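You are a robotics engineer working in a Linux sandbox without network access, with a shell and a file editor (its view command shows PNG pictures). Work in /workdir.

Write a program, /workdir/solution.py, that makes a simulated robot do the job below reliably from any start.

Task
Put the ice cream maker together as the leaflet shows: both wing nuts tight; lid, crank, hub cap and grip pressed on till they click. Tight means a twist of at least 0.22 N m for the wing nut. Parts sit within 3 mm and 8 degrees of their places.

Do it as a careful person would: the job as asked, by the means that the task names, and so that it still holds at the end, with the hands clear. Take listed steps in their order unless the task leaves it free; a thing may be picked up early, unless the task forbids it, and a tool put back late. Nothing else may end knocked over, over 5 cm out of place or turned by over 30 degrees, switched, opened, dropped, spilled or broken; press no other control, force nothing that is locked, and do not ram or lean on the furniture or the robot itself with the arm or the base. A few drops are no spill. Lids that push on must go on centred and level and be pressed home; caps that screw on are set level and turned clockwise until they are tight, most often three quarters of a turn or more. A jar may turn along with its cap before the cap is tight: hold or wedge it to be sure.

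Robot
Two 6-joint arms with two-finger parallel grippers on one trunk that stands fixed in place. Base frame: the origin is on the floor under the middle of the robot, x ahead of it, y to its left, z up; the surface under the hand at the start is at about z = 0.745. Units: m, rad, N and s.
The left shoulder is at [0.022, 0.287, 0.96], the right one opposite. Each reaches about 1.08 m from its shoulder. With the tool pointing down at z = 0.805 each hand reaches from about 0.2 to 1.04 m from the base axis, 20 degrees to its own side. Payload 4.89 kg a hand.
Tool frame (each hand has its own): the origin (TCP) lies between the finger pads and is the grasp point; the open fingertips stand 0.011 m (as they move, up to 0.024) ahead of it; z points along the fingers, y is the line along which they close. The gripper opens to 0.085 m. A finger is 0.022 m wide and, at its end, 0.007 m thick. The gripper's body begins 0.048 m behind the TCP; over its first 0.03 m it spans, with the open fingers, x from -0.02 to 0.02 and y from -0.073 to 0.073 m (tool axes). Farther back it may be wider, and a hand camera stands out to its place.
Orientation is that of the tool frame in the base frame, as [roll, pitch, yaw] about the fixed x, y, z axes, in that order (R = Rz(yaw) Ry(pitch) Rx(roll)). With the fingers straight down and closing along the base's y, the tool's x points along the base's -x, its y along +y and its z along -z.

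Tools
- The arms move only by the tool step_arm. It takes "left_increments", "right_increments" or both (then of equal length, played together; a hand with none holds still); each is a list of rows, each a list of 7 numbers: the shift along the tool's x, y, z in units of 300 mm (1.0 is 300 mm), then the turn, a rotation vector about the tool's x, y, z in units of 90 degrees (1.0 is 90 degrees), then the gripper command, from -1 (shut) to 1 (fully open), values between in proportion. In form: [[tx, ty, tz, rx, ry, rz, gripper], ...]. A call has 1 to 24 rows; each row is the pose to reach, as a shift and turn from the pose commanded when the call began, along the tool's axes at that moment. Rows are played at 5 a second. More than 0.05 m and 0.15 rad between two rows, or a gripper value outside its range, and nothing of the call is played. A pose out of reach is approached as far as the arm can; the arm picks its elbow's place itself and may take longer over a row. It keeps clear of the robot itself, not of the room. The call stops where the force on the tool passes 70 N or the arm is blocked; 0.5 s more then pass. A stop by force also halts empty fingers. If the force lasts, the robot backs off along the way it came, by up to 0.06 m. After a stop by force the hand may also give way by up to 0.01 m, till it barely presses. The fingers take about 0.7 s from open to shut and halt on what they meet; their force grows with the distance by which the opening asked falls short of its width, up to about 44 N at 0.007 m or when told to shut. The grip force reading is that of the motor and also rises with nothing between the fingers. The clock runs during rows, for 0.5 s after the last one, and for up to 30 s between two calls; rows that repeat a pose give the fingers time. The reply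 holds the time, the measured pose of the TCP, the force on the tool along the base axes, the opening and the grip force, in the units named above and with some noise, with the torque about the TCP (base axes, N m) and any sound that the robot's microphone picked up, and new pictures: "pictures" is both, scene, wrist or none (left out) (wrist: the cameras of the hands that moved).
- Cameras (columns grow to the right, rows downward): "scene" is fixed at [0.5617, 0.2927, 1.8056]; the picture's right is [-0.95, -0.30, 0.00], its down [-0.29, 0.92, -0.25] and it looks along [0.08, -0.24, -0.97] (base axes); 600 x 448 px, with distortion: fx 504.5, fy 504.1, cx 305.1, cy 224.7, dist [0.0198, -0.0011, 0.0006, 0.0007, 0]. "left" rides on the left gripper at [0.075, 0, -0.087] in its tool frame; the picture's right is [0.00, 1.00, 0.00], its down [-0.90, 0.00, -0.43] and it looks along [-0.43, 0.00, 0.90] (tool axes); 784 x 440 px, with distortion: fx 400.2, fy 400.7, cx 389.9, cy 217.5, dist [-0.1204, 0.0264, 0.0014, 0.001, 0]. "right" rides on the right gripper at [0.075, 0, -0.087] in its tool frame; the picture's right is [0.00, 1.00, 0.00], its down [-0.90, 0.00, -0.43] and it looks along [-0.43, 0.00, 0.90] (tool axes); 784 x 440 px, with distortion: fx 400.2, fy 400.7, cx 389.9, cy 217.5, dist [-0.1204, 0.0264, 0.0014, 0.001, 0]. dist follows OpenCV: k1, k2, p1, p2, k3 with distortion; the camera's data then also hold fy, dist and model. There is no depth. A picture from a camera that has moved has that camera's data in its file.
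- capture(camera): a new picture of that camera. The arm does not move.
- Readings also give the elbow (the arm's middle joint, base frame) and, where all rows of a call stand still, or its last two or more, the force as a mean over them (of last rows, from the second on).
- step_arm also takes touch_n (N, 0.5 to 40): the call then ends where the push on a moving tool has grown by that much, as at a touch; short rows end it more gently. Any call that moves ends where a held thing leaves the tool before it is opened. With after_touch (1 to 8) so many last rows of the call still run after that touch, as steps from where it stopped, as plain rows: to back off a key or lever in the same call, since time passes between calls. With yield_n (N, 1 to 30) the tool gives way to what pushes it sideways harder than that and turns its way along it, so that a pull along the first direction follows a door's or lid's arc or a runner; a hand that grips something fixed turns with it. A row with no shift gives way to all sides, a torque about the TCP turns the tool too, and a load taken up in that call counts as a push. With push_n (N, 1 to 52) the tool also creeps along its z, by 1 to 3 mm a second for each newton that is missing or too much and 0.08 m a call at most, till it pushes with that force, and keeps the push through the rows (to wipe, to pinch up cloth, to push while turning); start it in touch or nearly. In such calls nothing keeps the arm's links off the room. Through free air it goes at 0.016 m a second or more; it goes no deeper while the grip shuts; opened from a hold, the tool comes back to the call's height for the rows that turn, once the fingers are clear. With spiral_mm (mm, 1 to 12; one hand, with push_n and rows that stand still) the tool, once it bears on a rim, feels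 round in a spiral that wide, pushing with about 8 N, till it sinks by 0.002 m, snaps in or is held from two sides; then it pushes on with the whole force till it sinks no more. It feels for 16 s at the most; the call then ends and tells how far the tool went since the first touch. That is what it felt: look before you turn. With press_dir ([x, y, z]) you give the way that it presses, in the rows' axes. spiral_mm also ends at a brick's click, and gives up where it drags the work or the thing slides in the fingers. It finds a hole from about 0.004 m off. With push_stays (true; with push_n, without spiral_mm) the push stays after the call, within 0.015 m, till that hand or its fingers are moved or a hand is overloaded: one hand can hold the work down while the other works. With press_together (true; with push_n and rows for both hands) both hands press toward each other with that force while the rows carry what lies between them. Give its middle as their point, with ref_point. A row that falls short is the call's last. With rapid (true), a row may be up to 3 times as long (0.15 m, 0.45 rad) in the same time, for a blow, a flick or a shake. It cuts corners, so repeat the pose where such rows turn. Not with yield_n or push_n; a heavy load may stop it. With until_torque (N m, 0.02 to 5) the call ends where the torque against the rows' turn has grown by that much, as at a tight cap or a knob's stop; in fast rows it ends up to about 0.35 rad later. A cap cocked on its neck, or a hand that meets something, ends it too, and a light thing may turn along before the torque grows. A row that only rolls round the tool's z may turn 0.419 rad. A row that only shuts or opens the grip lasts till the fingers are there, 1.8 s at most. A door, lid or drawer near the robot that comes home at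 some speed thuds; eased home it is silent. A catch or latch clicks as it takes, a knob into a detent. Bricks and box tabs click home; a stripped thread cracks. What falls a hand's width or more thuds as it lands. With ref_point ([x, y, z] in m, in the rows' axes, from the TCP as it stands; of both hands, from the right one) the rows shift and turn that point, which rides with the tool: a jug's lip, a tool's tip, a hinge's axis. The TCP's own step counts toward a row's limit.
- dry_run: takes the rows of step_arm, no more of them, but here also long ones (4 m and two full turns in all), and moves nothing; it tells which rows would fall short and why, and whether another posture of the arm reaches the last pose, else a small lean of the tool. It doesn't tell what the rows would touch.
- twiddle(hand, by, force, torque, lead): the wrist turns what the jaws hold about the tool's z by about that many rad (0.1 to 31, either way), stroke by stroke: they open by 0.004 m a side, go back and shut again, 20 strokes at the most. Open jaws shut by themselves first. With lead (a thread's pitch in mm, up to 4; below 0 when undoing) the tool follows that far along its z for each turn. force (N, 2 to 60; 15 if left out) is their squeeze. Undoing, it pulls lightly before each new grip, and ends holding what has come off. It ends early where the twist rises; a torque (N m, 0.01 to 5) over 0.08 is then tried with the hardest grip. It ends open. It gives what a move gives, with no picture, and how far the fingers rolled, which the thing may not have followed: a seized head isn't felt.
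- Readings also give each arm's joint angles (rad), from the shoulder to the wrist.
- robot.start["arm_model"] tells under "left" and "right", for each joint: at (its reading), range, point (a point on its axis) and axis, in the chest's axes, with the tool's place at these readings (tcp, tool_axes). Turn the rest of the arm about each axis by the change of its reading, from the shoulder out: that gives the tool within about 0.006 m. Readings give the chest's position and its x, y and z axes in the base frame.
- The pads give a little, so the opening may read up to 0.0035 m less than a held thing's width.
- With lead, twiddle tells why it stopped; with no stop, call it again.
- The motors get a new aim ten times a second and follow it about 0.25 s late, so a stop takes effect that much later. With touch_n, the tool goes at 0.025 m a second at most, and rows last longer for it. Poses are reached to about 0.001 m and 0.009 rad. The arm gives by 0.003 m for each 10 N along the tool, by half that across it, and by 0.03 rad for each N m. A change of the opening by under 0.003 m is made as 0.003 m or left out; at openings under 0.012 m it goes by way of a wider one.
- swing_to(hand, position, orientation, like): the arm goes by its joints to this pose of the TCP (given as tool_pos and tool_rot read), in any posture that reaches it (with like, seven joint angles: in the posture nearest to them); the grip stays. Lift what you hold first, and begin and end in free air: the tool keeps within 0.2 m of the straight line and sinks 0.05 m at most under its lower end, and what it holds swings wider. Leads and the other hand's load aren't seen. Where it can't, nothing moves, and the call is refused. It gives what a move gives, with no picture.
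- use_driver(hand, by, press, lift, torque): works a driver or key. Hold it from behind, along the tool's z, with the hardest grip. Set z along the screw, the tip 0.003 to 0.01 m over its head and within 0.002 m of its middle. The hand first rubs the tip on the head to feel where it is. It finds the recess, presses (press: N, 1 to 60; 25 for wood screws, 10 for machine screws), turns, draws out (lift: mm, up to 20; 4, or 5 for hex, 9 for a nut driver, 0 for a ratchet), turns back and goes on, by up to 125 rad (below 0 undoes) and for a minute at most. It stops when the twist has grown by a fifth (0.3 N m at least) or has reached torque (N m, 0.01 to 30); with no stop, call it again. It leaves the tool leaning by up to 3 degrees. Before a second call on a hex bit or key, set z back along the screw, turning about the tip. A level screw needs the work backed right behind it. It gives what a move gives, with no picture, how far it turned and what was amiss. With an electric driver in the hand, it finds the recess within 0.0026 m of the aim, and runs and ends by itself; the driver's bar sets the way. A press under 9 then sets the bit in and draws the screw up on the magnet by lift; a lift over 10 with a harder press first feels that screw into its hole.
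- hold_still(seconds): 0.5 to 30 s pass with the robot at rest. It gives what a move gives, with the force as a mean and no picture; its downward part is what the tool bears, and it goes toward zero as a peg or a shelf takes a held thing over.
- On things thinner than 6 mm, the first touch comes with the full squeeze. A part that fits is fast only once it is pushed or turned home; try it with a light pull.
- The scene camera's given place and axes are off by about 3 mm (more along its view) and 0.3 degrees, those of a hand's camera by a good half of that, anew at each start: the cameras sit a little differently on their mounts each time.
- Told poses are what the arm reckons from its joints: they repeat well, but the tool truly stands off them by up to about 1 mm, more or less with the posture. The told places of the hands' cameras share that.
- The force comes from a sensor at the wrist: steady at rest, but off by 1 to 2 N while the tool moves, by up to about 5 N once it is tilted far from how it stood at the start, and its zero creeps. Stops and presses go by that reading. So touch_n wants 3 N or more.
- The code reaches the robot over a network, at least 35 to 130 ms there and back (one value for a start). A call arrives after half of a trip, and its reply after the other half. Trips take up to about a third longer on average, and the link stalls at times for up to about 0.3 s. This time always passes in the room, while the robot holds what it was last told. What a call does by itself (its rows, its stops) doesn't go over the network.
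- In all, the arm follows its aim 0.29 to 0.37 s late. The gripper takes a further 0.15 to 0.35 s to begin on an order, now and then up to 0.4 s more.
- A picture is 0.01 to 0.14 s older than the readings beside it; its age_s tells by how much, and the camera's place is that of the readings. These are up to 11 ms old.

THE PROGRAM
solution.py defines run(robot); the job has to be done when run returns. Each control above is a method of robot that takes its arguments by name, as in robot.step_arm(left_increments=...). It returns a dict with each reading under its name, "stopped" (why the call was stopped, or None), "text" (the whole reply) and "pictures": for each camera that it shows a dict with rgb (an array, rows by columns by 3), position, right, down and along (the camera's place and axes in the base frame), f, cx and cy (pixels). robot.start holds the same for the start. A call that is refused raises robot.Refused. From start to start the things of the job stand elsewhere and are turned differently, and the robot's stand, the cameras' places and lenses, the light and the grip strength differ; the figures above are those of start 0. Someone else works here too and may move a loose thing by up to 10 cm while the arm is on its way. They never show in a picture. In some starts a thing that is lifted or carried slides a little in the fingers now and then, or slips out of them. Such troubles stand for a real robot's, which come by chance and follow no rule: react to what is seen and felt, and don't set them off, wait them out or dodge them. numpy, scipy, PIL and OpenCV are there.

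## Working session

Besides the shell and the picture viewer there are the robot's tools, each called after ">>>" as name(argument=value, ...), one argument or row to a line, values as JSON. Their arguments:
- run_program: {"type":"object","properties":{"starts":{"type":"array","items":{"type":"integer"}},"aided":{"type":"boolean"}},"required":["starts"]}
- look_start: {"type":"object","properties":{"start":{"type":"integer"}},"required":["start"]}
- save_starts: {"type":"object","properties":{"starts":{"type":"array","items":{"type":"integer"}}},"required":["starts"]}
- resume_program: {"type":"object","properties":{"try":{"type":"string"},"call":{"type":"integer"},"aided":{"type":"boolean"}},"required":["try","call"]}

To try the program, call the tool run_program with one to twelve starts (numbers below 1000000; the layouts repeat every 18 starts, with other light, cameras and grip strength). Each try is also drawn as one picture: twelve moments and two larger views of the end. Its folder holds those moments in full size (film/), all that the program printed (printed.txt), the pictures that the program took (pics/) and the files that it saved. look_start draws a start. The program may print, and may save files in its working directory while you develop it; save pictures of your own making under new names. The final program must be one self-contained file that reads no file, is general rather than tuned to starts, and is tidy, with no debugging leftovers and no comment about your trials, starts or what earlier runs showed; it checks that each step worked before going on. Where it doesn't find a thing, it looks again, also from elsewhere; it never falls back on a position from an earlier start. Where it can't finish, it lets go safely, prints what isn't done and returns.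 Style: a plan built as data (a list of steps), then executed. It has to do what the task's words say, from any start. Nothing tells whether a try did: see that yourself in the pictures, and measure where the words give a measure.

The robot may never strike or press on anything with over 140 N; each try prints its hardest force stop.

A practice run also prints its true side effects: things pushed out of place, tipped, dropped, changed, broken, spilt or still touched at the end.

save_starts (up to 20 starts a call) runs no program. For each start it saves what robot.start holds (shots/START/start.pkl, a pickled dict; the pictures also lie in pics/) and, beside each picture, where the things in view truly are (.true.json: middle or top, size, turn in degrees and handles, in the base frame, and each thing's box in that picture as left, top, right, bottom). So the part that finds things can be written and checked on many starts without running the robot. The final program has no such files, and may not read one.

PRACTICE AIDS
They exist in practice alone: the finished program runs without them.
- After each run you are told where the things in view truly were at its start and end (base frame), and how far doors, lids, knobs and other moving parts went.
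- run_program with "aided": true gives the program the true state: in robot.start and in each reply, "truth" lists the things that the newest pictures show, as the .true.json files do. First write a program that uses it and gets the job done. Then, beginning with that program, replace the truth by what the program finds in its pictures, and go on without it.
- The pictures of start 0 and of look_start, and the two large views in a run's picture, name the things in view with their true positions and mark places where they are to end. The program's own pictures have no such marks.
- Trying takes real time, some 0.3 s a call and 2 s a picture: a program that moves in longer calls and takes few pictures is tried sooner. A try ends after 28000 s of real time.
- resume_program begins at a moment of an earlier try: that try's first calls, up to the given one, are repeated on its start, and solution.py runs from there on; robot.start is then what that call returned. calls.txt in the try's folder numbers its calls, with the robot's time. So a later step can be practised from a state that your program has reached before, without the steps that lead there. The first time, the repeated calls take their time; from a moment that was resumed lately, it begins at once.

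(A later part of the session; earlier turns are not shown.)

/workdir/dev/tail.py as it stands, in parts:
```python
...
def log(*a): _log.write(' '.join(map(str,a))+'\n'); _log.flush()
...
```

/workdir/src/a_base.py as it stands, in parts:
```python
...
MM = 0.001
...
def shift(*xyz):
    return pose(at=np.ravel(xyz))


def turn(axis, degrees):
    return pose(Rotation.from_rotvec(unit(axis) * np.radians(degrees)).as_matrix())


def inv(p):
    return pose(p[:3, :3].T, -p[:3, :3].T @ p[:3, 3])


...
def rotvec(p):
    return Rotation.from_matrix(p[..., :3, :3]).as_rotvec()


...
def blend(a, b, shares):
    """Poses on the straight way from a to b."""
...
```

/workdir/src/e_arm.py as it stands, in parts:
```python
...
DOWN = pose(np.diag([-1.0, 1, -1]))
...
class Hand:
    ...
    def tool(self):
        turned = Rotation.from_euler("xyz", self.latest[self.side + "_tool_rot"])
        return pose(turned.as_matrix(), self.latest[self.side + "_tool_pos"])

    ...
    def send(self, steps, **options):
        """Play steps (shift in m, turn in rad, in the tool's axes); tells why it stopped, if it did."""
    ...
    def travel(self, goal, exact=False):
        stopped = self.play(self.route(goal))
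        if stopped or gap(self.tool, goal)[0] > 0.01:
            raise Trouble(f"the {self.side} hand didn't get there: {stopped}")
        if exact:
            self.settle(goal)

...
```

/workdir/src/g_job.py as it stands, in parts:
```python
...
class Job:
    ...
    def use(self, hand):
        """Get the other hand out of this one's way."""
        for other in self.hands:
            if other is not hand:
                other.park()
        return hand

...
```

```bash
cd /workdir && cat dev/tail.py dev/x_screw.py dev/build.sh dev/show.py dev/lib.py dev/p1.py dev/fake.py dev/par.sh; ls; ls runs 2>/dev/null | tail -5
```

```text
# ================= development logging
import pickle, traceback, time
np.set_printoptions(precision=1, suppress=True, linewidth=200)
_log=open('log.txt','w'); _print=print
def log(*a): _log.write(' '.join(map(str,a))+'\n'); _log.flush()
def print(*a): log('PRINT',*a); _print(*a)
_TN={'tub':'ice cream maker tub','can':'cream can','dasher':'dasher','bridge':'freezer bridge','bushing':'shaft bushing','lid':'cream can lid','first wing nut':'wing nut','second wing nut':'wing nut','crank':'freezer crank','hub cap':'hub cap','grip':'crank grip'}
class Spy:
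    def __init__(s,r): s.r=r; s.start=r.start; s.Refused=r.Refused; s.truth=[]; s.n=0; s.t=0; s.pics=[]
    def __getattr__(s,name):
        def call(**k):
            s.n+=1; r=getattr(s.r,name)(**k)
            if name=='capture':
                if r.get('truth'): s.truth=r['truth']
                return r
            s.t=r['time_s']; h=k.get('hand') or ('left' if 'left_increments' in k else 'right')
            opts={a:b for a,b in k.items() if 'increments' not in a and a!='press_dir'}
            extra={a[:28]:str(b)[:90] for a,b in r.items() if not a.startswith(('left_','right_','chest','stopped')) and a not in('text','pictures','time_s','truth') and 'joints allow' not in a}
            rows=k.get(h+'_increments',[])
            if opts or extra or r['stopped'] or len(rows)==1:
                log(f"   #{s.n} t={s.t} {h[0]} n={len(rows)} p={np.array(r[h+'_tool_pos'])*1000} F={r[h+'_ft_force']} Mz={r[h+'_ft_torque'][2]} w={r[h+'_gripper_width']*1000:.1f}",opts or '',(r['stopped'] or '')[14:70].split(': ')[-1],extra or '')
            return r
        return call
def _err(name,shape,at):
    ts=[t for t in _spy.truth if t['name']==_TN.get(name)]
    if at is None: return 'none'
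    c=carry(at,shape.middle[None])[0]; out=f"c={c*1000} yaw={heading(at[:3,0]):.0f} tilt={tilt(at):.1f}"
    if ts:
        t=min(ts,key=lambda t:norm(c-t['centre'])); out+=f" ERR={(c-t['centre'])*1000} true yaw={t['yaw']} tilt={t['tilt']}"
    return out
def _fit(f): return f"share={f.share:.2f} {np.array(f.shares)*100} seen={np.array(f.seen)*100}" if f else 'nofit'
def _wrap(cls,name,after=None,before=None):
    f=getattr(cls,name)
    def g(self,*a,**k):
        pre=before(self,*a,**k) if before else None
        r=f(self,*a,**k)
        if after: after(self,r,pre,*a,**k)
        return r
    setattr(cls,name,g)
_wrap(Job,'survey',lambda j,r,p:log('survey t',_spy.t,[(t.name,None if t.pose is None else (t.middle*1000).round().tolist()) for t in j.room.things],'tub yaw',j.tub.pose is not None and heading(j.tub.pose[:3,0])))
_wrap(Room,'polish',lambda j,r,p,t,at,v:log(f' polish #{_spy.n}',t.name,_fit(r),_err(t.name,t.shape,r.pose)))
_wrap(Job,'sight',lambda j,r,p,st,v:log(f' sight #{_spy.n}',st.host,_fit(r),'moved',(j.seat(st)[:3,3]-p[:3,3])*1000,_err(st.host,j.named[st.host].shape,j.named[st.host].pose)),lambda j,st,v:j.seat(st))
_wrap(Job,'follow_tub',lambda j,r,p,v:log(f' tub #{_spy.n}',r,'moved',(j.tub.pose-p)[:3,3]*1000,f"{heading(j.tub.pose[:3,0])-heading(p[:3,0]):.2f}"),lambda j,v:j.tub.pose)
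_wrap(Job,'gauge',lambda j,r,p,h,hold,v,**k:log(f' gauge #{_spy.n}',_fit(r),'shift',(carry(h.held_at,np.array([hold.pinch.at])*MM)-carry(p,np.array([hold.pinch.at])*MM))[0]*1000,'turn',np.degrees(rotvec(h.held_at@inv(p))),_err(h.load.name,h.load.shape,r.pose)),lambda j,h,*a,**k:h.held_at)
_wrap(Job,'take',None,lambda j,h,t,hold:log(f' take #{_spy.n}',h.side,t.name,hold.pinch.at,f'open={hold.opening*1000:.0f} cost={hold.cost:.1f} lean {180-tilt(t.pose@inv(hold.at)):.0f}->{180-tilt(hold.goal@inv(hold.at)):.0f} goal tilt {tilt(hold.goal):.0f}',hold.goal[:3,3]*1000))
_wrap(Job,'fit',None,lambda j,st:log(f'STEP {st.part} t={_spy.t} #{_spy.n}'))
_wrap(Job,'insert',lambda j,r,p,h,hold,st:log(f' inserted h={j.height(h,st)*1000:.1f}'))
_wrap(Job,'check',lambda j,r,p,h,st:log(f' check #{_spy.n}',_fit(r),'off',(r.pose[:3,3]-j.seat(st)[:3,3])*1000,_err(st.part,j.named[st.part].shape,r.pose)))
_views=[]
def _seen(h,v,p): _views.append(dict(n=_spy.n,side=h.side,eye=v.eye,tool=h.tool,width=h.width,tuning=v.tuning,lens=h.lens.eye,load=h.load and h.load.name,held=h.held_at,truth=_spy.truth,poses={t.name:t.pose for t in h.room.things},top=h.room.top))
_wrap(Hand,'look',_seen)
_run=run
def run(robot):
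    global _spy
    _spy=Spy(robot); t0=time.time()
    try: _run(_spy)
    except Exception: log(traceback.format_exc()); _print(traceback.format_exc()[-400:])
    finally: log('END t',_spy.t,'real',round(time.time()-t0)); pickle.dump(_views,open('views.pkl','wb'))

def _twist(self,hand,axis,degrees,per_row=8,**o):
    n=int(np.ceil(abs(degrees)/per_row))
    return hand.play(np.array([about(axis,turn(Z,-degrees*k/n))@hand.tool for k in range(1,n+1)]),**o)
def _screw(self,hand,hold,step):
    thing=hand.load
    self.bear_down(hand,3,4)
    axis=(hand.tool@hand.held_at)[:3,3]; total=0; m0=hand.torque[2]
    for stroke in range(9):
        tight=False
        while hand.roll<2.75 and not tight:
            d=min(60,np.degrees(2.85-hand.roll))
            tight=_twist(self,hand,axis,d,push_n=3,until_torque=0.1); total+=d
            log(f'  turned {total:.0f} h={self.height(hand,step)*1000:.2f} Mz={hand.torque[2]-m0:.2f}')
        if tight: break
        hand.load=None; hand.grip(0.056); _twist(self,hand,axis,-180); hand.grip(0); hand.load=thing
        hand.held_at=turn(Z,180)@hand.held_at
        hand.look(); log('  truth',_err(thing.name,NUT,hand.tool@hand.held_at))
    top=1.3 if step.part.startswith('second') and _spy.start['left_tool_pos'][1]*1e4%2<1 else 0.36
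    for k in range(40):
        if hand.roll>2.9:
            hand.load=None; hand.grip(0.056); _twist(self,hand,axis,-180); hand.grip(0); hand.load=thing
            hand.held_at=turn(Z,180)@hand.held_at
        _twist(self,hand,axis,3,1.5)
        log(f'  small {k} roll={np.degrees(hand.roll):.1f} h={self.height(hand,step)*1000:.2f} Mz={hand.torque[2]-m0:.2f} F={hand.force} w={hand.width*1000:.1f}')
        if abs(hand.torque[2]-m0)>top or self.latest.get('heard'): break
Job.screw=_screw
#!/bin/bash
cd /workdir; cat src/[a-z]_*.py "$@" > solution.py; python -c "import ast;ast.parse(open('solution.py').read())" && wc -l solution.py
"""show.py run start [from] [to] [-v]: a compact piece of a run's log"""
import sys,re,glob
a=[x for x in sys.argv[1:] if x!='-v']; verbose='-v' in sys.argv
f=glob.glob(f'/workdir/runs/{int(a[0]):03d}_start{a[1]}/log.txt')[0]; lo=int(a[2]) if len(a)>2 else 0; hi=int(a[3]) if len(a)>3 else 1e9; n=0
for l in open(f):
    m=re.search(r'#(\d+)',l); n=int(m.group(1)) if m else n
    l=re.sub(r"'(left|right) joints allow[^\]]*\]',? ?",'',l.rstrip()).replace(' {}','').replace('the force on the tool changed by as much','TOUCH').replace('the force on the tool changed by as muc','TOUCH').replace('the force on the tool changed by as mu','TOUCH')
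    l=re.sub(r'\s+',' ',l).replace('[ ','[').replace(' ]',']').replace("'",'').replace(', ',' ')
    if l.startswith(' #') and not verbose and not re.search('push_n|heard|TOUCH|torque|left the',l): continue
    if lo<=n<=hi: print(l[:190])
"""load the program's modules into one namespace, plus tools for looking at fits"""
import sys,pickle,glob,json,time,os
sys.path.insert(0,'/workdir')
for _f in sorted(glob.glob('/workdir/src/[a-z]_*.py')): exec(compile(open(_f).read(),_f,'exec'))
from montage import montage
np.set_printoptions(precision=4,suppress=True,linewidth=170)
def eye_of(p):
    U,_,V=np.linalg.svd(np.array([p['right'],p['down'],p['along']]).T); return pose(U@V,p['position'])
def view_of(p,w=0.085,hand=True):
    e=eye_of(p); T=e@inv(CAMERA)
    return View(p,e,[(s,T@a) for s,a in gripper(w)] if hand else [])
def overlay(view,items,size=500,bodies=(),pad=1.25,centre=None,rad=None):
    s,a=items[0]; c=carry(a,s.middle[None]) if centre is None else np.array([centre]); px=view.project(c)[0]
    r=(s.radius if rad is None else rad)*pad*view.focal[0]/max(0.03,((c[0]-view.eye[:3,3])@view.eye[:3,2])); k=size/2/r
    M=np.array([[k,0,size/2-k*px[0]],[0,k,size/2-k*px[1]]])
    im=cv2.warpAffine(np.uint8(view.rgb[:,:,::-1]),M,(size,size),flags=cv2.INTER_CUBIC)
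    for (s,a),col in zip(items,[(0,255,0),(255,0,255),(255,255,0)]*5):
        C=Contour(s,a,view,bodies,most=400)
        for p in C.pixels:
            q=M@np.r_[p,1]; cv2.circle(im,(int(q[0]*16),int(q[1]*16)),14,col,-1,cv2.LINE_AA,4)
    return im[::-1,::-1].copy()
SH={'ice cream maker tub':TUB,'cream can':CAN,'dasher':DASHER,'freezer bridge':BRIDGE,'shaft bushing':BUSHING,'cream can lid':LID,'wing nut':NUT,'freezer crank':CRANK,'hub cap':CAP,'crank grip':GRIP,'second ice cream maker parts board':RAIL_BOARD,'first ice cream maker parts board':PEG_BOARD,'ice cream maker leaflet':LEAFLET}
def true_pose(t):
    s=SH[t['name']]; R=turn(Z,t['yaw'])
    if t['tilt']>60: R=R@turn(X,t['tilt'])
    return shift(t['centre'])@R@shift(-s.middle)
def desc(s,a): return f"c={np.round(carry(a,s.middle[None])[0],4)} yaw={heading(a[:3,0]):.1f} tilt={tilt(a):.1f}"
def dview(p,eye,w=0.085):
    T=eye_of(p)@inv(CAMERA)
    return View(p,eye,[(s,T@a) for s,a in gripper(w)])
def dataset(st): return pickle.load(open(f'/workdir/data/{st}.pkl','rb'))
def survey_views(d,scene=True):
    vs=[dview(p,e) for h in('left','right') for p,e in d['survey'][h]]
    return vs+([View(d['scene'],eye_of(d['scene']))] if scene else [])
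class Run:
    """the views of a try, by call number"""
    def __init__(s,run,st):
        s.dir=glob.glob(f'/workdir/runs/{int(run):03d}_start{st}')[0]; s.v={d['n']:d for d in pickle.load(open(s.dir+'/views.pkl','rb'))}
        s.f=dict(zip(sorted(s.v),sorted([f for f in glob.glob(s.dir+'/pics/*.png') if '/000_' not in f and 'scene' not in f],key=lambda f:int(os.path.basename(f).split('_')[0]))))
        s.lens={d['side']:(d['lens'],d['tuning']) for d in s.v.values()}
    def view(s,n,load=True):
        d=s.v[n]; f=s.f[n]; p=json.load(open(f[:-3]+'json')); p['rgb']=cv2.imread(f)[:,:,::-1]
        tool=d['eye']@inv(d['lens']); lens,tuning=s.lens[d['side']]; S={t.name:t.shape for g in things() for t in g}
        riders=[(a,tool@b) for a,b in gripper(d['width'])]+([(S[d['load']],tool@d['held'])] if load and d['load'] else [])
        v=View(p,tool@lens,riders,tuning); v.tool=tool; return v
    def room(s,n):
        room=Room([t for g in things() for t in g]); room.top=s.v[max(s.v)]['top']; room.named={t.name:t for t in room.things}
        for t in room.things: t.pose=s.v[n]['poses'][t.name]
        return room
    def upto(s,n,k=3): return [s.view(m) for m in [m for m in sorted(s.v) if m<=n][-k:]]
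"""plan every step offline from the poses seen earlier"""
from fake import *
NM={'ice cream maker leaflet':'leaflet','ice cream maker tub':'tub','second ice cream maker parts board':'right board','first ice cream maker parts board':'left board','freezer bridge':'bridge','dasher':'dasher','cream can lid':'lid','cream can':'can','freezer crank':'crank','shaft bushing':'bushing','hub cap':'hub cap','crank grip':'grip','wing nut':'first wing nut','wing nut 2':'second wing nut'}
def setup(st):
    job=Job(Fake(st)); d=dataset(st+18); vs=survey_views(d,False); balance(vs[:6]); balance(vs[6:]); job.room.find_table(vs)
    P=pickle.load(open(f'/tmp/poses{st+18}.pkl','rb')); P.update(pickle.load(open(f'/tmp/close{st}.pkl','rb')))
    for k,v in P.items(): job.named[NM[k]].pose=v
    for k in ('right board','left board'): job.named[k].pose=true_pose(d['truth'][[a for a,b in NM.items() if b==k][0]])
    t=job.tub; t.pose=label_side(t.pose,vs); ty=d['truth']['ice cream maker tub']['yaw']
    if abs((heading(t.pose[:3,0])-ty+180)%360-180)>5: print('LABEL wrong',st)
    job.boards=[d['truth'][k]['yaw'] for k in NM if 'board' in k]
    return job
if __name__=='__main__':
  for st in map(int,sys.argv[1:]):
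    job=setup(st); out=[]; t0=time.time()
    job.locate=lambda thing:None
    job.gauge=lambda *a,**k:None
    def take(hand,thing,hold):
        out.append(f"{hand.side[0]}{thing.name.split()[-1][:3]}({tilt(thing.pose):.0f}>{tilt(hold.goal):.0f} L{180-tilt(thing.pose@inv(hold.at)):.0f}>{180-tilt(hold.goal@inv(hold.at)):.0f} o{hold.opening*1000-hold.pinch.width:.0f} c{hold.cost:.0f})" if hold.cost>4.5 or tilt(thing.pose)>25 else '.')
        tool=thing.pose@inv(hold.at); job.use(hand).grip(hold.opening); hand.travel(tool@shift(0,0,-0.05)); hand.slide(tool); hand.grip(hold.pinch.width*MM)
        hand.load,hand.held_at,thing.pose=thing,hold.at,None; hand.slide(shift(0,0,0.035)@hand.tool)
    job.take=take; job.follow_tub=lambda v:True
    for step in PLAN:
        thing=job.named[step.part]
        try:
            hand=job.use(job.hands_for(thing)[0]); job.inspect(hand,step)
            hand,hold=job.fetch(step)
            hand.travel(shift(0,0,(step.entry+12)*MM)@hold.goal@inv(hold.at)); hand.slide(hold.goal@inv(hold.at)); job.let_go(hand,0.03+step.entry*MM*bool(step.centred_by or step.entry<60))
        except Trouble as e:
            out.append(f'!!{step.part}: {e}'); thing.pose=job.seat(step)
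            for h in job.hands: h.load=None; h.slide(shift(0,0,0.1)@h.tool)
        thing.fitted=True
    print(st,job.boards,f"{time.time()-t0:.0f}s t={job.latest['time_s']}",' '.join(out))
"""a stand-in robot that only follows the rows, to try the planning offline"""
from lib import *
class Fake:
    class Refused(Exception): pass
    def __init__(s,st):
        s.start=pickle.load(open(f'/workdir/shots/{st}/start.pkl','rb'))
        s.start['truth']=[t for f in glob.glob(f'/workdir/shots/{st}/pics/*.true.json') for t in json.load(open(f))['things']]
        s.r={k:v for k,v in s.start.items() if k not in('pictures','truth')}; s.calls=0
    def T(s,h): return pose(Rotation.from_euler('xyz',s.r[h+'_tool_rot']).as_matrix(),s.r[h+'_tool_pos'])
    def step_arm(s,**k):
        for h in('left','right'):
            rows=k.get(h+'_increments')
            if rows:
                assert len(rows)<=24; T=s.T(h); prev=np.eye(4)
                for r in rows:
                    D=pose(Rotation.from_rotvec(np.array(r[3:6])*np.pi/2).as_matrix(),np.array(r[:3])*0.3)
                    d,a=gap(prev,D); assert d<0.05 and a<8.59,(d,a); prev=D
                T=T@D; s.r[h+'_tool_pos']=T[:3,3]; s.r[h+'_tool_rot']=Rotation.from_matrix(T[:3,:3]).as_euler('xyz')
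                s.r[h+'_gripper_width']=(rows[-1][6]+1)*0.0425
                s.r['time_s']=round(s.r['time_s']+0.2*len(rows)+0.6,1); s.calls+=1
        return dict(s.r)
    def capture(s,camera):
        p=dict(s.start['pictures'][camera])
        if camera!='scene':
            e=s.T(camera)@CAMERA; p.update(position=e[:3,3],right=e[:3,0],down=e[:3,1],along=e[:3,2])
        return {'pictures':{camera:p}}
#!/bin/bash
export OMP_NUM_THREADS=1 OPENBLAS_NUM_THREADS=1
(python $1 18 19 20 21 22 23 24 25 26 > /tmp/o1 2>&1 &  python $1 27 28 29 30 31 32 33 34 35 > /tmp/o2 2>&1; wait); cat /tmp/o1 /tmp/o2
data
dev
montage.py
pics
runs
shots
solution.py
src
start0
v
015_start53
016_start55
016_start59
016_start64
016_start66
```

```bash
cd /workdir && python dev/show.py 16 64 | head -120; ls runs/016_start64 runs/016_start64/film | head -40
```

```text
survey t 32.4 [(leaflet [969.0 -146.0 882.0]) (tub [610.0 -82.0 825.0]) (right board [620.0 -342.0 757.0]) (left board [620.0 -342.0 755.0]) (bridge [719.0 -342.0 767.0]) (crank [539.0 -290.
STEP can t=32.4 #28
 tub #35 True moved [1. 1.2 0.2] -0.01
 sight #35 tub share=0.66 [64. 68.9 63.7] seen=[100. 100. 100.] moved [-0. 0. 0.] c=[610.5 -81.3 825.5] yaw=5 tilt=0.1 ERR=[-0.5 -0.3 -0.5] true yaw=5.0 tilt=0
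 polish #41 can share=0.70 [57.4 71.8 80.] seen=[89.4 100. 97.2] c=[745.6 295.2 807.8] yaw=-3 tilt=0.0 ERR=[-0.4 -0.8 0.8] true yaw=89.0 tilt=0
 take #41 left can (0 0 92) open=85 cost=0.5 lean 0->0 goal tilt 0 [610.5 -81.2 760.]
 gauge #51 share=0.61 [61.3] seen=[86.3] shift [0.1 0. -0.2] turn [-0.1 -0.4 0.] c=[610.2 -81.5 961.3] yaw=5 tilt=0.8 ERR=[-0.8 -0.5 0.3] true yaw=69.0 tilt=1
 sight #51 tub share=0.70 [69.6] seen=[58.5] moved [-0.5 -0.1 0.5] c=[610. -81.3 826.1] yaw=5 tilt=0.1 ERR=[-1. -0.3 0.1] true yaw=5.0 tilt=0
 #56 t=109.1 l n=15 p=[610.5 -81.1 855.5] F=[-0.3 0.2 0.4] Mz=0.01 w=75.6 {touch_n: 4} TOUCH
 inserted h=0.6
 tub #62 True moved [0.3 -0.1 -0.2] -0.01
 check #62 share=0.81 [83.2 78.4] seen=[90.3 86.9] off [0.1 0.2 0.6] c=[610.3 -81.4 813.4] yaw=5 tilt=0.2 ERR=[-0.7 -0.4 0.4] true yaw=70.0 tilt=0
STEP dasher t=116.1 #62
 tub #68 True moved [-0.1 0.4 0.6] 0.07
 sight #68 can share=0.76 [71.3 81.9 75.4] seen=[88.6 100. 88.1] moved [0.2 -0.2 0.4] c=[610.2 -81.1 813.9] yaw=5 tilt=0.1 ERR=[-0.8 -0.1 0.9] true yaw=70.0 tilt=0
 polish #74 dasher share=0.51 [46.3 52.9 54.6] seen=[91.5 93.9 93.3] c=[678.4 92.2 840.8] yaw=-118 tilt=0.0 ERR=[-0.6 -0.8 -0.2] true yaw=62.0 tilt=0
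 take #74 left dasher (0 0 152) open=34 cost=0.0 lean 0->0 goal tilt 0 [610.2 -81. 765.4]
 gauge #84 share=0.59 [58.9] seen=[96.1] shift [-1.2 0. 0.8] turn [-0.2 0.5 0.5] c=[609.7 -81.3 965.1] yaw=-176 tilt=0.4 ERR=[0.7 -1.3 -0.9] true yaw=5.0 tilt=0
 sight #84 can share=0.82 [82.4] seen=[53.] moved [0.4 0.4 0.1] c=[610.6 -80.7 814.] yaw=5 tilt=0.1 ERR=[-0.4 0.3 1.] true yaw=70.0 tilt=0
 #89 t=159.0 l n=11 p=[609.7 -79. 929.] F=[0.1 0.0 0.5] Mz=0.0 w=10.1 {touch_n: 4} TOUCH
 inserted h=-1.8
 tub #95 True moved [-0.1 0. 0.2] -0.04
 check #95 share=0.53 [52.2 54.9] seen=[50.9 44.6] off [-2.2 0. -0.4] c=[608.7 -80.8 851.3] yaw=-175 tilt=0.3 ERR=[-0.3 -0.8 0.3] true yaw=5.0 tilt=0
STEP lid t=166.9 #95
 tub #101 True moved [0.2 0.3 -0.5] -0.12
 sight #101 dasher share=0.56 [66.5 42.1 57.7] seen=[97.9 88.7 95.8] moved [-0.5 -0.5 -0.1] c=[609.1 -80.7 851.1] yaw=-175 tilt=0.0 ERR=[0.1 -0.7 0.1] true yaw=5.0 tilt=0
 polish #107 lid share=0.63 [60.9 73.6 56.] seen=[100. 100. 100.] c=[638.2 228.2 766.4] yaw=1 tilt=0.0 ERR=[0.2 -0.8 -0.6] true yaw=-152.0 tilt=0
 take #107 left lid (0 0 18) open=52 cost=0.0 lean 0->0 goal tilt 0 [609.1 -80.7 858.1]
 gauge #117 share=0.59 [59.4] seen=[83.] shift [-0.1 -0.1 -0.2] turn [0.1 -0.2 -0.1] c=[609.8 -80.7 962.2] yaw=95 tilt=0.4 ERR=[-1.2 -0.7 0.2] true yaw=177.0 tilt=1
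 sight #117 dasher share=0.00 [0.] seen=[0.] moved [0. 0. 0.] c=[609.1 -80.7 851.1] yaw=-175 tilt=0.0 ERR=[0.1 -0.7 0.1] true yaw=5.0 tilt=0
 #121 t=203.4 l n=5 p=[610.5 -80.1 895.6] F=[0.0 0.1 0.9] Mz=0.01 w=27.6 {touch_n: 4} TOUCH
 inserted h=0.8
 #122 t=206.2 l n=10 p=[610.8 -80.6 895.3] F=[-0.6 0.2 17.6] Mz=0.0 w=27.6 {push_n: 20} 
 #123 t=208.9 l n=10 p=[610.9 -80.6 893.] F=[-3.1 2.0 34.9] Mz=0.02 w=27.6 {push_n: 35} {heard: snap}
 tub #129 True moved [0.1 -0.1 0.2] 0.09
 check #129 share=0.63 [64.5 62.] seen=[88.6 91.1] off [2. 0.2 -0.5] c=[611. -80.7 869.7] yaw=93 tilt=0.2 ERR=[0. 0.3 -0.3] true yaw=178.0 tilt=0
STEP bridge t=217.6 #129
 tub #136 True moved [0.2 -0.8 -1.5] 0.09
 sight #136 tub share=0.53 [48.5 52. 57.2] seen=[100. 100. 100.] moved [0.1 0.1 -0.1] c=[610.5 -81.7 824.8] yaw=5 tilt=0.2 ERR=[-0.5 -0.7 -1.2] true yaw=5.0 tilt=0
 polish #142 bridge share=0.64 [68.3 64.5 59.1] seen=[100. 100. 85.8] c=[719.3 -341.3 768.4] yaw=-90 tilt=0.0 ERR=[-0.7 -1.3 -0.6] true yaw=-90.0 tilt=0
 take #142 right bridge (0 0 6) open=58 cost=0.4 lean 0->0 goal tilt 0 [610.4 -81.8 883.3]
 gauge #151 share=0.72 [72.2] seen=[53.7] shift [0.7 -0.1 0.6] turn [0.2 -0. 0.3] c=[609.9 -83.3 954.2] yaw=5 tilt=0.3 ERR=[-0.1 -1.3 -1.8] true yaw=5.0 tilt=0
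 sight #151 tub share=0.00 [0.] seen=[0.] moved [0. 0. 0.] c=[610.5 -81.7 824.8] yaw=5 tilt=0.2 ERR=[-0.5 -0.7 -1.2] true yaw=5.0 tilt=0
 #154 t=265.9 r n=13 p=[610.9 -81.4 909.3] F=[0.1 -0.3 -1.1] Mz=-0.02 w=33.9 {touch_n: 4} TOUCH
 inserted h=0.1
 tub #160 True moved [-0.2 -0.5 0.3] -0.03
 check #160 share=0.67 [61.3 73.1] seen=[89.6 93.3] off [-0.3 -0.5 -0.1] c=[609.9 -82.6 889.5] yaw=5 tilt=0.2 ERR=[-0.1 -1.6 -1.5] true yaw=5.0 tilt=0
STEP bushing t=273.8 #160
 tub #167 True moved [-0.1 1. 1.5] 0.05
 sight #167 dasher share=0.59 [61.4 58.3 58.] seen=[50.3 64.8 74.1] moved [1.2 0.3 -0.2] c=[610.2 -80.7 851.3] yaw=-175 tilt=0.1 ERR=[-0.8 -0.7 0.3] true yaw=5.0 tilt=0
 polish #173 bushing share=0.69 [74.8 72.7 59.8] seen=[100. 100. 100.] c=[583.8 119. 765.4] yaw=16 tilt=0.0 ERR=[-0.2 0. 0.4] true yaw=147.0 tilt=0
 take #173 left bushing (0 0 16.5) open=54 cost=0.0 lean 0->0 goal tilt 0 [610.2 -80.6 885.3]
 gauge #182 share=0.77 [77.1] seen=[86.2] shift [0.7 -0. -0.] turn [0. 0.2 -0.] c=[608.7 -80.9 961.2] yaw=-40 tilt=0.2 ERR=[-1.3 -0.9 0.2] true yaw=137.0 tilt=0
 sight #182 dasher share=0.60 [60.] seen=[55.2] moved [-0.2 -0.1 0.] c=[610. -80.8 851.3] yaw=-175 tilt=0.1 ERR=[-1. -0.8 0.3] true yaw=5.0 tilt=0
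 #186 t=313.9 l n=5 p=[610.5 -81. 932.4] F=[0.0 0.5 0.8] Mz=0.01 w=29.0 {touch_n: 4} TOUCH
 #187 t=318.0 l n=4 p=[609.1 -81.4 921.9] F=[0.1 0.5 1.2] Mz=0.01 w=29.0 {push_n: 10 spiral_mm: 4} it sank and bears again or is held from {the left tool went since the: [-0.0014 -0.0003 -0.
 inserted h=-0.1
 tub #193 True moved [0. 0.2 -0.1] 0.10
 check #193 share=0.83 [78.9 88.2] seen=[81.6 75.4] off [-0.5 -0.4 0.] c=[609.4 -80.9 895.7] yaw=-40 tilt=0.1 ERR=[-0.6 0.1 0.7] true yaw=138.0 tilt=0
STEP first wing nut t=325.5 #193
 tub #200 True moved [-0.5 -1.4 -0.4] -0.02
 sight #200 tub share=0.57 [61.3 52.3 57.6] seen=[75.8 100. 71.] moved [0.3 0.1 -0.] c=[610.1 -82.3 826.] yaw=5 tilt=0.1 ERR=[-0.9 -1.3 0.] true yaw=5.0 tilt=0
 polish #206 first wing nut share=0.52 [54.1 50. 52.3] seen=[100. 100. 100.] c=[487.1 -359.9 764.9] yaw=-131 tilt=0.0 ERR=[-0.9 -0.9 -0.1] true yaw=49.0 tilt=0
 take #206 right first wing nut (0 0 16) open=28 cost=0.2 lean 0->0 goal tilt 0 [703.7 -74. 896.6]
 gauge #215 share=0.54 [53.9] seen=[40.8] shift [-1.3 -0.1 1.3] turn [0.1 -0. -0.3] c=[705.6 -75.3 928.9] yaw=-160 tilt=0.3 ERR=[0.6 -0.3 -2.1] true yaw=20.0 tilt=1
 sight #215 tub share=0.27 [26.9] seen=[38.7] moved [0. 0. 0.] c=[610.1 -82.3 826.] yaw=5 tilt=0.1 ERR=[-0.9 -1.3 0.] true yaw=5.0 tilt=0
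 #217 t=363.5 r n=5 p=[703.4 -73.5 940.6] F=[0.3 0.2 2.1] Mz=-0.04 w=3.8 {touch_n: 4} TOUCH
 #218 t=373.5 r n=4 p=[708.1 -79.2 942.3] F=[11.2 6.1 8.9] Mz=-0.3 w=3.8 {push_n: 10 spiral_mm: 4} {the right tool went since th: [0.0048 -0.0056 0.0017]}
 #219 t=374.6 r n=4 p=[708.9 -78.8 941.5] F=[2.6 2.7 -0.8] Mz=-0.14 w=3.8 {touch_n: 4} TOUCH
 #220 t=390.9 r n=4 p=[720.5 -80.9 940.2] F=[-1.5 6.1 8.6] Mz=-0.38 w=3.8 {push_n: 10 spiral_mm: 4} {the right tool went since th: [0.0103 -0.0023 -0.0001]}
 #221 t=392.1 r n=3 p=[720.4 -79.1 940.1] F=[-2.3 4.4 0.9] Mz=-0.29 w=3.8 {touch_n: 4} TOUCH
 #222 t=405.8 r n=4 p=[725. -70.1 939.4] F=[-3.0 0.3 8.0] Mz=0.0 w=3.8 {push_n: 10 spiral_mm: 4} {the right tool went since th: [0.0045 0.0087 -0.0005]}
 inserted h=4.7
 #223 t=407.4 r n=4 p=[725. -70.1 939.4] F=[-3.7 0.2 2.2] Mz=0.0 w=3.8 {push_n: 3} 
 #224 t=409.9 r n=9 p=[725.8 -68.7 939.1] F=[-3.0 -2.9 3.1] Mz=0.01 w=3.8 {push_n: 3 until_torque: 0.1} 
 turned 60 h=4.37 Mz=0.01
 #225 t=412.5 r n=9 p=[727.3 -67.6 938.6] F=[-2.7 -2.2 3.9] Mz=0.02 w=3.8 {push_n: 3 until_torque: 0.1} 
 turned 120 h=3.89 Mz=0.02
 #226 t=414.6 r n=7 p=[727.3 -67.9 938.8] F=[-3.9 -2.3 3.5] Mz=0.05 w=3.8 {push_n: 3 until_torque: 0.1} 
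 turned 167 h=4.09 Mz=0.05
 truth c=[727.1 -69.7 910.6] yaw=35 tilt=2.1 ERR=[1.1 1.3 -3.4] true yaw=-145.0 tilt=0
 #232 t=428.9 r n=9 p=[727.9 -69.8 938.6] F=[-0.7 -3.5 2.6] Mz=0.04 w=3.8 {push_n: 3 until_torque: 0.1} 
 turned 227 h=3.78 Mz=0.04
 #233 t=431.4 r n=9 p=[726.7 -70.6 938.5] F=[-0.9 -3.6 3.6] Mz=0.02 w=3.8 {push_n: 3 until_torque: 0.1} 
 turned 287 h=3.68 Mz=0.02
 #234 t=434.0 r n=9 p=[725.9 -69.3 938.2] F=[-0.5 -2.3 4.0] Mz=0.03 w=3.8 {push_n: 3 until_torque: 0.1} 
 turned 347 h=3.38 Mz=0.03
 truth c=[730.7 -67. 910.1] yaw=-145 tilt=2.5 ERR=[2.7 3. -2.9] true yaw=35.0 tilt=0
 #240 t=447.4 r n=9 p=[728.7 -70.2 938.1] F=[0.1 3.0 3.3] Mz=0.01 w=3.8 {push_n: 3 until_torque: 0.1} 
 turned 407 h=3.40 Mz=0.01
 #241 t=450.0 r n=9 p=[727.4 -70.9 937.9] F=[2.5 0.5 2.7] Mz=0.02 w=3.8 {push_n: 3 until_torque: 0.1} 
 turned 467 h=3.20 Mz=0.02
 #242 t=452.5 r n=9 p=[726. -70.3 937.6] F=[3.7 1.9 1.5] Mz=0.03 w=3.8 {push_n: 3 until_torque: 0.1} 
 turned 527 h=2.90 Mz=0.03
 truth c=[729.6 -67.2 909.5] yaw=35 tilt=2.6 ERR=[1.6 1.8 -3.5] true yaw=-144.0 tilt=0
 #248 t=465.8 r n=9 p=[730.3 -69.8 937.4] F=[0.2 -1.2 3.3] Mz=0.01 w=3.8 {push_n: 3 until_torque: 0.1} 
 turned 587 h=2.58 Mz=0.01
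 #249 t=468.3 r n=9 p=[727.7 -71.6 937.3] F=[2.7 2.3 3.8] Mz=0.01 w=3.8 {push_n: 3 until_torque: 0.1} 
 turned 647 h=2.48 Mz=0.01
 #250 t=470.9 r n=9 p=[725.2 -70.5 937.] F=[0.2 1.5 3.3] Mz=0.01 w=3.8 {push_n: 3 until_torque: 0.1} 
 turned 707 h=2.18 Mz=0.01
 truth c=[732.7 -65. 908.9] yaw=-145 tilt=2.9 ERR=[4.7 4. -3.1] true yaw=36.0 tilt=0
 #256 t=483.3 r n=9 p=[730.7 -70.1 937.1] F=[1.2 2.9 3.2] Mz=0.02 w=3.8 {push_n: 3 until_torque: 0.1} 
 turned 767 h=2.42 Mz=0.02
 #257 t=485.8 r n=9 p=[728. -72.4 936.7] F=[-1.2 4.0 3.4] Mz=0.02 w=3.8 {push_n: 3 until_torque: 0.1} 
 turned 827 h=2.01 Mz=0.02
 #258 t=488.4 r n=9 p=[724.8 -71.4 936.9] F=[-0.2 3.0 3.1] Mz=0.05 w=3.8 {push_n: 3 until_torque: 0.1} 
 turned 887 h=2.22 Mz=0.05
 truth c=[730. -66.7 908.2] yaw=35 tilt=3.2 ERR=[2. 2.3 -2.8] true yaw=-144.0 tilt=0
 #264 t=501.2 r n=9 p=[730.4 -70. 936.1] F=[4.3 0.1 2.7] Mz=0.01 w=3.8 {push_n: 3 until_torque: 0.1} 
 turned 947 h=1.29 Mz=0.01
 #265 t=503.8 r n=9 p=[728.1 -71.7 936.1] F=[2.0 -0.6 3.0] Mz=0.04 w=3.8 {push_n: 3 until_torque: 0.1} 
 turned 1007 h=1.29 Mz=0.04
 #266 t=506.3 r n=9 p=[725.4 -71.3 936.] F=[4.3 3.4 1.5] Mz=0.04 w=3.8 {push_n: 3 until_torque: 0.1} 
 turned 1067 h=1.19 Mz=0.04
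 truth c=[732.1 -65.6 908.2] yaw=-145 tilt=3.5 ERR=[4.1 3.4 -2.8] true yaw=36.0 tilt=0
 #272 t=520.4 r n=9 p=[730.4 -69.7 935.7] F=[3.8 -1.3 2.7] Mz=0.0 w=3.8 {push_n: 3 until_torque: 0.1} 
 turned 1127 h=1.05 Mz=0.00
 #273 t=522.9 r n=9 p=[728.2 -71.7 935.5] F=[2.1 -0.6 4.0] Mz=0.01 w=3.8 {push_n: 3 until_torque: 0.1} 
 turned 1187 h=0.86 Mz=0.01
runs/016_start64:
calls.txt
film
film.png
log.txt
pics
printed.txt
solution.py
views.pkl

runs/016_start64/film:
00_0s.png
01_28s.png
02_83s.png
03_112s.png
04_143s.png
05_179s.png
06_238s.png
07_297s.png
08_373s.png
09_479s.png
10_595s.png
11_710s.png
```

View /workdir/start0/pics/000_scene.png

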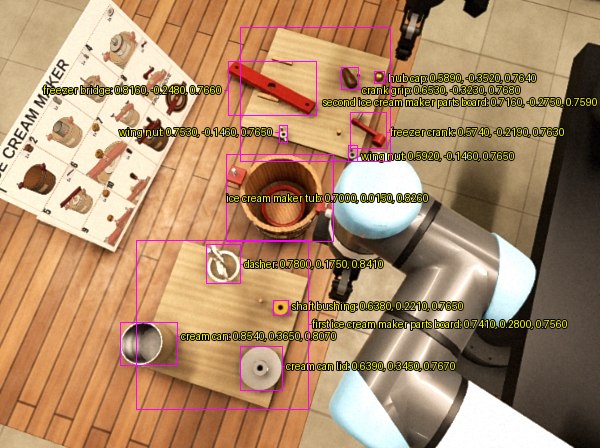

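```bash
cd /workdir && sed -n 28,60p runs/016_start64/calls.txt | cut -c1-220; python dev/show.py 16 64 273 | cut -c1-170 | tail -50
```

```text
28 32.5 s capture
29 64.2 s step_arm
30 68.9 s step_arm
31 69.0 s capture
32 71.2 s step_arm
33 71.2 s capture
34 73.4 s step_arm
35 73.5 s capture
36 77.4 s step_arm
37 77.5 s capture
38 79.2 s step_arm
39 79.3 s capture
40 81.1 s step_arm
41 81.3 s capture
42 83.4 s step_arm
43 85.4 s step_arm
44 85.4 s capture
45 86.6 s step_arm
46 87.8 s step_arm
47 89.8 s step_arm
48 92.0 s step_arm
49 93.6 s step_arm
50 97.7 s step_arm
51 97.8 s capture
52 99.3 s step_arm
53 100.5 s step_arm
54 101.6 s step_arm
55 105.4 s step_arm
56 109.1 s step_arm
57 110.4 s step_arm
58 111.8 s step_arm
59 113.8 s step_arm
60 113.9 s capture
 small 10 roll=16.1 h=-0.29 Mz=0.00 F=[-1.6 2.5 1.7] w=3.8
 small 11 roll=19.2 h=-0.29 Mz=0.00 F=[-1.9 2.6 2.] w=3.8
 small 12 roll=22.1 h=-0.29 Mz=0.01 F=[-1.7 3. 2.] w=3.8
 small 13 roll=25.5 h=-0.29 Mz=0.01 F=[-2. 2.7 2.5] w=3.8
 small 14 roll=28.6 h=-0.29 Mz=0.04 F=[-1.9 2.9 2.2] w=3.8
 small 15 roll=31.2 h=-0.39 Mz=0.02 F=[-1.3 2.8 2.3] w=3.8
 small 16 roll=34.5 h=-0.39 Mz=-0.01 F=[-2.3 3. 2.2] w=3.8
 small 17 roll=37.3 h=-0.39 Mz=0.01 F=[-1.9 2.9 1.8] w=3.8
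 small 18 roll=40.6 h=-0.19 Mz=0.01 F=[-2. 2.9 1.9] w=3.8
 small 19 roll=43.4 h=-0.19 Mz=0.02 F=[-1.9 3.1 2.3] w=3.8
 small 20 roll=46.8 h=-0.19 Mz=0.03 F=[-2. 3.3 1.8] w=3.8
 small 21 roll=49.6 h=-0.20 Mz=0.03 F=[-1.5 3.7 1.5] w=3.8
 small 22 roll=52.5 h=-0.39 Mz=0.04 F=[-1.8 2.4 1.2] w=3.8
 small 23 roll=55.7 h=-0.50 Mz=0.01 F=[-2.5 2.8 1.7] w=3.8
 small 24 roll=58.4 h=-0.40 Mz=0.01 F=[-2.4 3.2 1.6] w=3.8
 small 25 roll=61.7 h=-0.40 Mz=0.01 F=[-2.2 3.2 2.4] w=3.8
 small 26 roll=64.7 h=-0.39 Mz=0.02 F=[1.7 4. 2.] w=3.8
 small 27 roll=67.5 h=-0.40 Mz=0.03 F=[1.1 3.8 2.4] w=3.8
 small 28 roll=70.9 h=-0.40 Mz=0.03 F=[1.1 3.7 1.7] w=3.8
 small 29 roll=73.7 h=-0.40 Mz=0.04 F=[0.6 3.8 1.6] w=3.8
 small 30 roll=76.5 h=-0.30 Mz=0.02 F=[0.5 3.3 1.4] w=3.8
 small 31 roll=79.6 h=-0.40 Mz=0.03 F=[2.2 3.8 1.5] w=3.8
 small 32 roll=82.4 h=-0.40 Mz=0.03 F=[1.1 3.6 1.9] w=3.8
 small 33 roll=85.6 h=-0.40 Mz=0.03 F=[1.4 3.2 1.4] w=3.8
 small 34 roll=88.5 h=-0.40 Mz=0.06 F=[1.1 3.4 1.5] w=3.8
 small 35 roll=91.5 h=-0.40 Mz=0.01 F=[2.6 3.5 0.8] w=3.8
 small 36 roll=94.4 h=-0.30 Mz=0.05 F=[3.5 3.4 1.5] w=3.8
 small 37 roll=97.6 h=-0.39 Mz=0.04 F=[3.9 3.1 0.6] w=3.8
 small 38 roll=100.4 h=-0.40 Mz=0.02 F=[3.6 3.5 0.7] w=3.8
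 small 39 roll=103.2 h=-0.29 Mz=0.04 F=[3.8 2.7 0.6] w=3.8
 tub #341 False moved [0. 0. 0.] 0.00
 tub #345 False moved [0. 0. 0.] 0.00
 tub #349 False moved [0. 0. 0.] 0.00
PRINT first wing nut: the tub isnt where it was
STEP second wing nut t=649.9 #351
 tub #357 False moved [0. 0. 0.] 0.00
 tub #363 False moved [0. 0. 0.] 0.00
 tub #369 False moved [0. 0. 0.] 0.00
PRINT second wing nut: the tub isnt where it was
STEP second wing nut t=670.5 #371
 tub #377 False moved [0. 0. 0.] 0.00
 tub #383 False moved [0. 0. 0.] 0.00
 tub #389 False moved [0. 0. 0.] 0.00
PRINT second wing nut: the tub isnt where it was
STEP second wing nut t=690.6 #391
 tub #397 False moved [0. 0. 0.] 0.00
 tub #403 False moved [0. 0. 0.] 0.00
 tub #409 False moved [0. 0. 0.] 0.00
PRINT second wing nut: the tub isnt where it was
END t 710.4 real 1136
```

View /workdir/runs/016_start64/film.png

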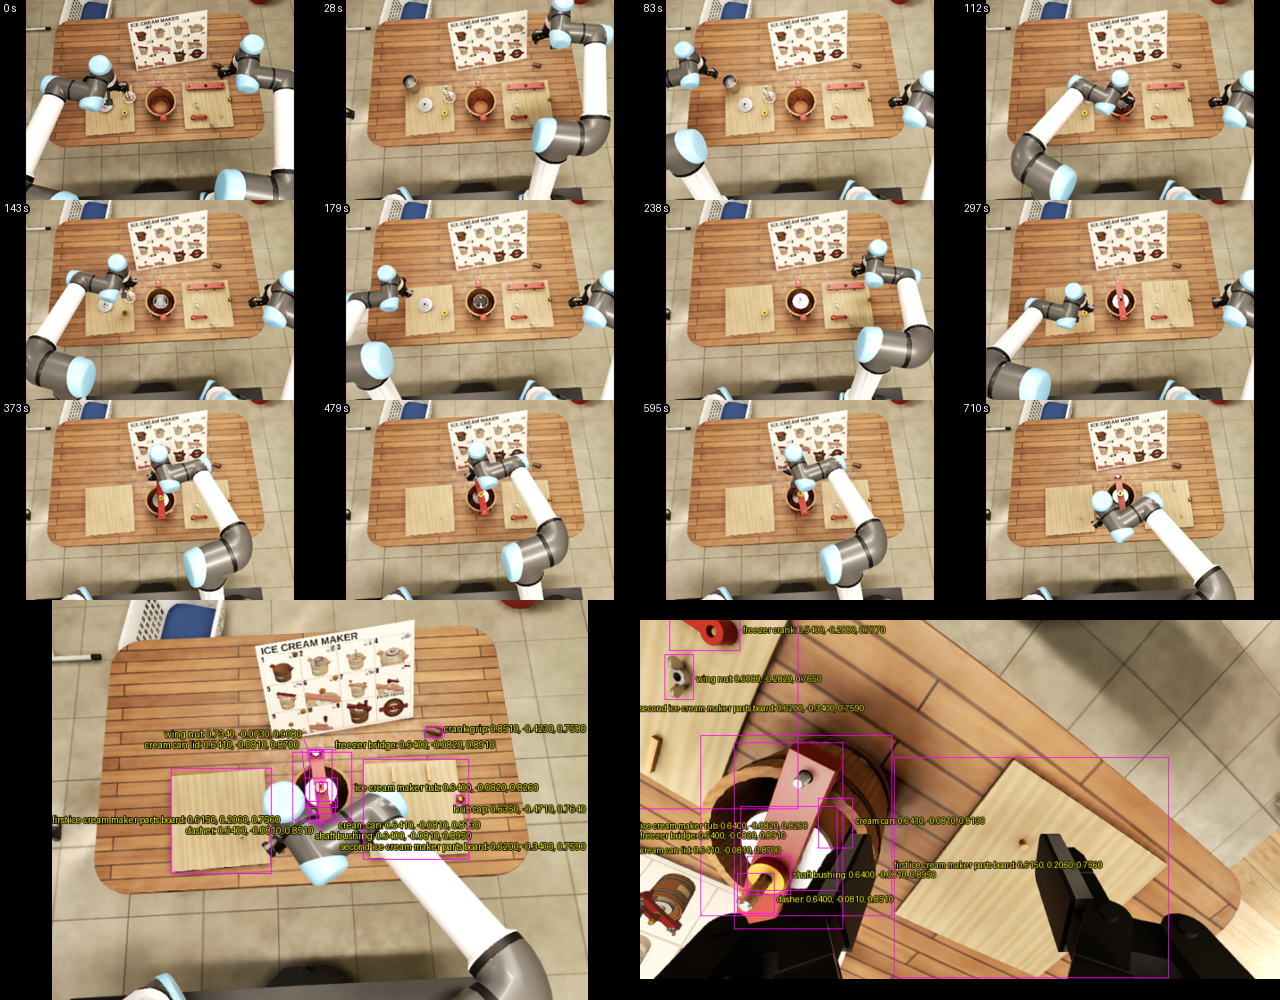

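```bash
cd /workdir && for s in 55 59; do echo == $s; grep -n -B3 -A1 "slipped" runs/016_start$s/log.txt | cut -c1-170 | sed "s/'[a-z]* joints allow.*//" ; done | head -60
cat > dev/x_servo.py <<'EOF'

def _run(robot):
    job=Job(robot); rng=np.random.default_rng(1)
    for hand in job.hands:
        job.use(hand)
        C=[None]
        goal=shift(0.72,0.0,1.0)@turn(Z,20)@DOWN
        hand.travel(goal); C=hand.tool
        def go(T,rep=1,n=1,**o):
            nonlocal C
            part=np.concatenate([blend(C,T,np.arange(1,n+1)/n)]+[T[None]]*rep); st=inv(C)@part
            hand.send(np.c_[st[:,:3,3],rotvec(st)],**o); C=T
            return np.r_[(hand.tool[:3,3]-C[:3,3])*1000, np.degrees(rotvec(hand.tool@inv(C)))]
        np.set_printoptions(precision=2)
        log('zero',*[go(C) for _ in range(5)])
        base=C
        for name,amp,n,rep in (('1mm',1,1,1),('4mm',4,2,1),('40mm',40,5,1),('40mm r4',40,5,4)):
            E=np.array([go(shift(rng.uniform(-1,1,3)*amp*MM)@base,rep,n) for _ in range(10)])
            log(name,'mean',E.mean(0),'sd',E.std(0),'lag1',np.round([np.corrcoef(E[1:,k],E[:-1,k])[0,1] for k in range(3)],2))
            log('   ',E[:,0],E[:,1])
        go(base,1,5)
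        for k in range(4):
            a=(1,-1,-1,1)[k]*np.pi/2
            hand.send([[0,0,0,0,0,a*j/4] for j in (1,2,3,4,4)]); C=C@turn(Z,np.degrees(a))
            log('roll',np.r_[(hand.tool[:3,3]-C[:3,3])*1000, np.degrees(rotvec(hand.tool@inv(C)))],hand.force,hand.torque)
        log([ (r) for r in robot.start['arm_model'][hand.side]['range']])
EOF
dev/build.sh dev/tail.py dev/x_servo.py
```

```text
== 55
132-   #145 t=240.6 r n=5 p=[ 870.  -140.4  789.4] F=[0.3, 0.1, 0.2] Mz=0.03 w=58.5 {'touch_n': 6}  {
133-   #146 t=242.7 r n=1 p=[ 869.9 -140.4  789.5] F=[0.8, -0.1, 2.1] Mz=0.02 w=33.8   {
134-   #147 t=244.1 r n=4 p=[ 870.6 -140.7  824.4] F=[0.2, 0.4, -0.2] Mz=-0.01 w=0.0  the held thing left the tool; the comma {
135:PRINT bridge: the bridge slipped out of the fingers
136-   #148 t=245.4 r n=1 p=[ 870.6 -140.7  824.2] F=[0.1, 0.4, -0.4] Mz=-0.01 w=12.2   {
--
156-   #170 t=286.2 r n=1 p=[ 867.6 -139.7  789.8] F=[-0.4, 0.4, -0.4] Mz=0.02 w=33.8   {
157-   #171 t=287.7 r n=4 p=[ 867.1 -140.2  824.1] F=[0.4, 0.2, -2.7] Mz=-0.01 w=33.8   {
158-   #172 t=290.3 r n=22 p=[ 823.8  -68.  1004.5] F=[0.4, 0.0, -0.2] Mz=0.01 w=0.0  the held thing left the tool; the comma {
159:PRINT bridge: the bridge slipped out of the fingers
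160-   #173 t=291.6 r n=1 p=[ 823.5  -67.4 1004.9] F=[0.0, 0.1, -0.7] Mz=0.01 w=12.2   {
== 59
34-   #47 t=91.4 l n=1 p=[783.7 499.6 849. ] F=[-0.8, 0.1, 1.1] Mz=0.02 w=75.6   {
35-   #48 t=92.9 l n=4 p=[783.6 499.5 883.7] F=[-0.3, -0.4, -2.2] Mz=0.01 w=75.6   {
36-   #49 t=95.7 l n=16 p=[ 741.9  307.9 1063.9] F=[-0.1, -0.2, 0.3] Mz=0.01 w=0.0  the held thing left the tool; the comman {
37:PRINT can: the can slipped out of the fingers
38-   #50 t=97.0 l n=1 p=[ 741.8  308.  1064.2] F=[-0.5, -0.2, 0.5] Mz=0.02 w=12.0   {
--
126-   #142 t=275.3 l n=5 p=[627.9 529.2 790.6] F=[-0.5, -0.1, 0.7] Mz=0.03 w=52.4 {'touch_n': 6}  {
127-   #143 t=276.8 l n=1 p=[627.8 529.1 790.7] F=[-0.4, -0.4, 0.3] Mz=0.02 w=29.6   {
128-   #144 t=278.2 l n=4 p=[627.4 529.1 825.9] F=[-0.6, 0.0, -0.3] Mz=0.0 w=0.0  the held thing left the tool; the comman {
129:PRINT lid: the lid slipped out of the fingers
130-   #145 t=279.4 l n=1 p=[627.4 529.1 825.9] F=[-0.1, 0.1, -0.2] Mz=0.01 w=12.0   {
--
185-   #202 t=366.0 r n=1 p=[ 818.9 -190.   788.1] F=[-0.1, 0.9, 0.4] Mz=0.05 w=34.0   {
186-   #203 t=367.5 r n=4 p=[ 819.  -190.   822.9] F=[0.4, 1.4, -2.4] Mz=0.0 w=34.0   {
187-   #204 t=369.0 r n=19 p=[ 819.7 -190.2  959.7] F=[0.3, 0.9, -0.7] Mz=0.0 w=0.0  the held thing left the tool; the comma {
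188:PRINT bridge: the bridge slipped out of the fingers
189-   #205 t=370.3 r n=1 p=[ 819.6 -190.2  959.8] F=[0.4, 1.1, -0.7] Mz=0.0 w=12.0   {
1737 solution.py
```

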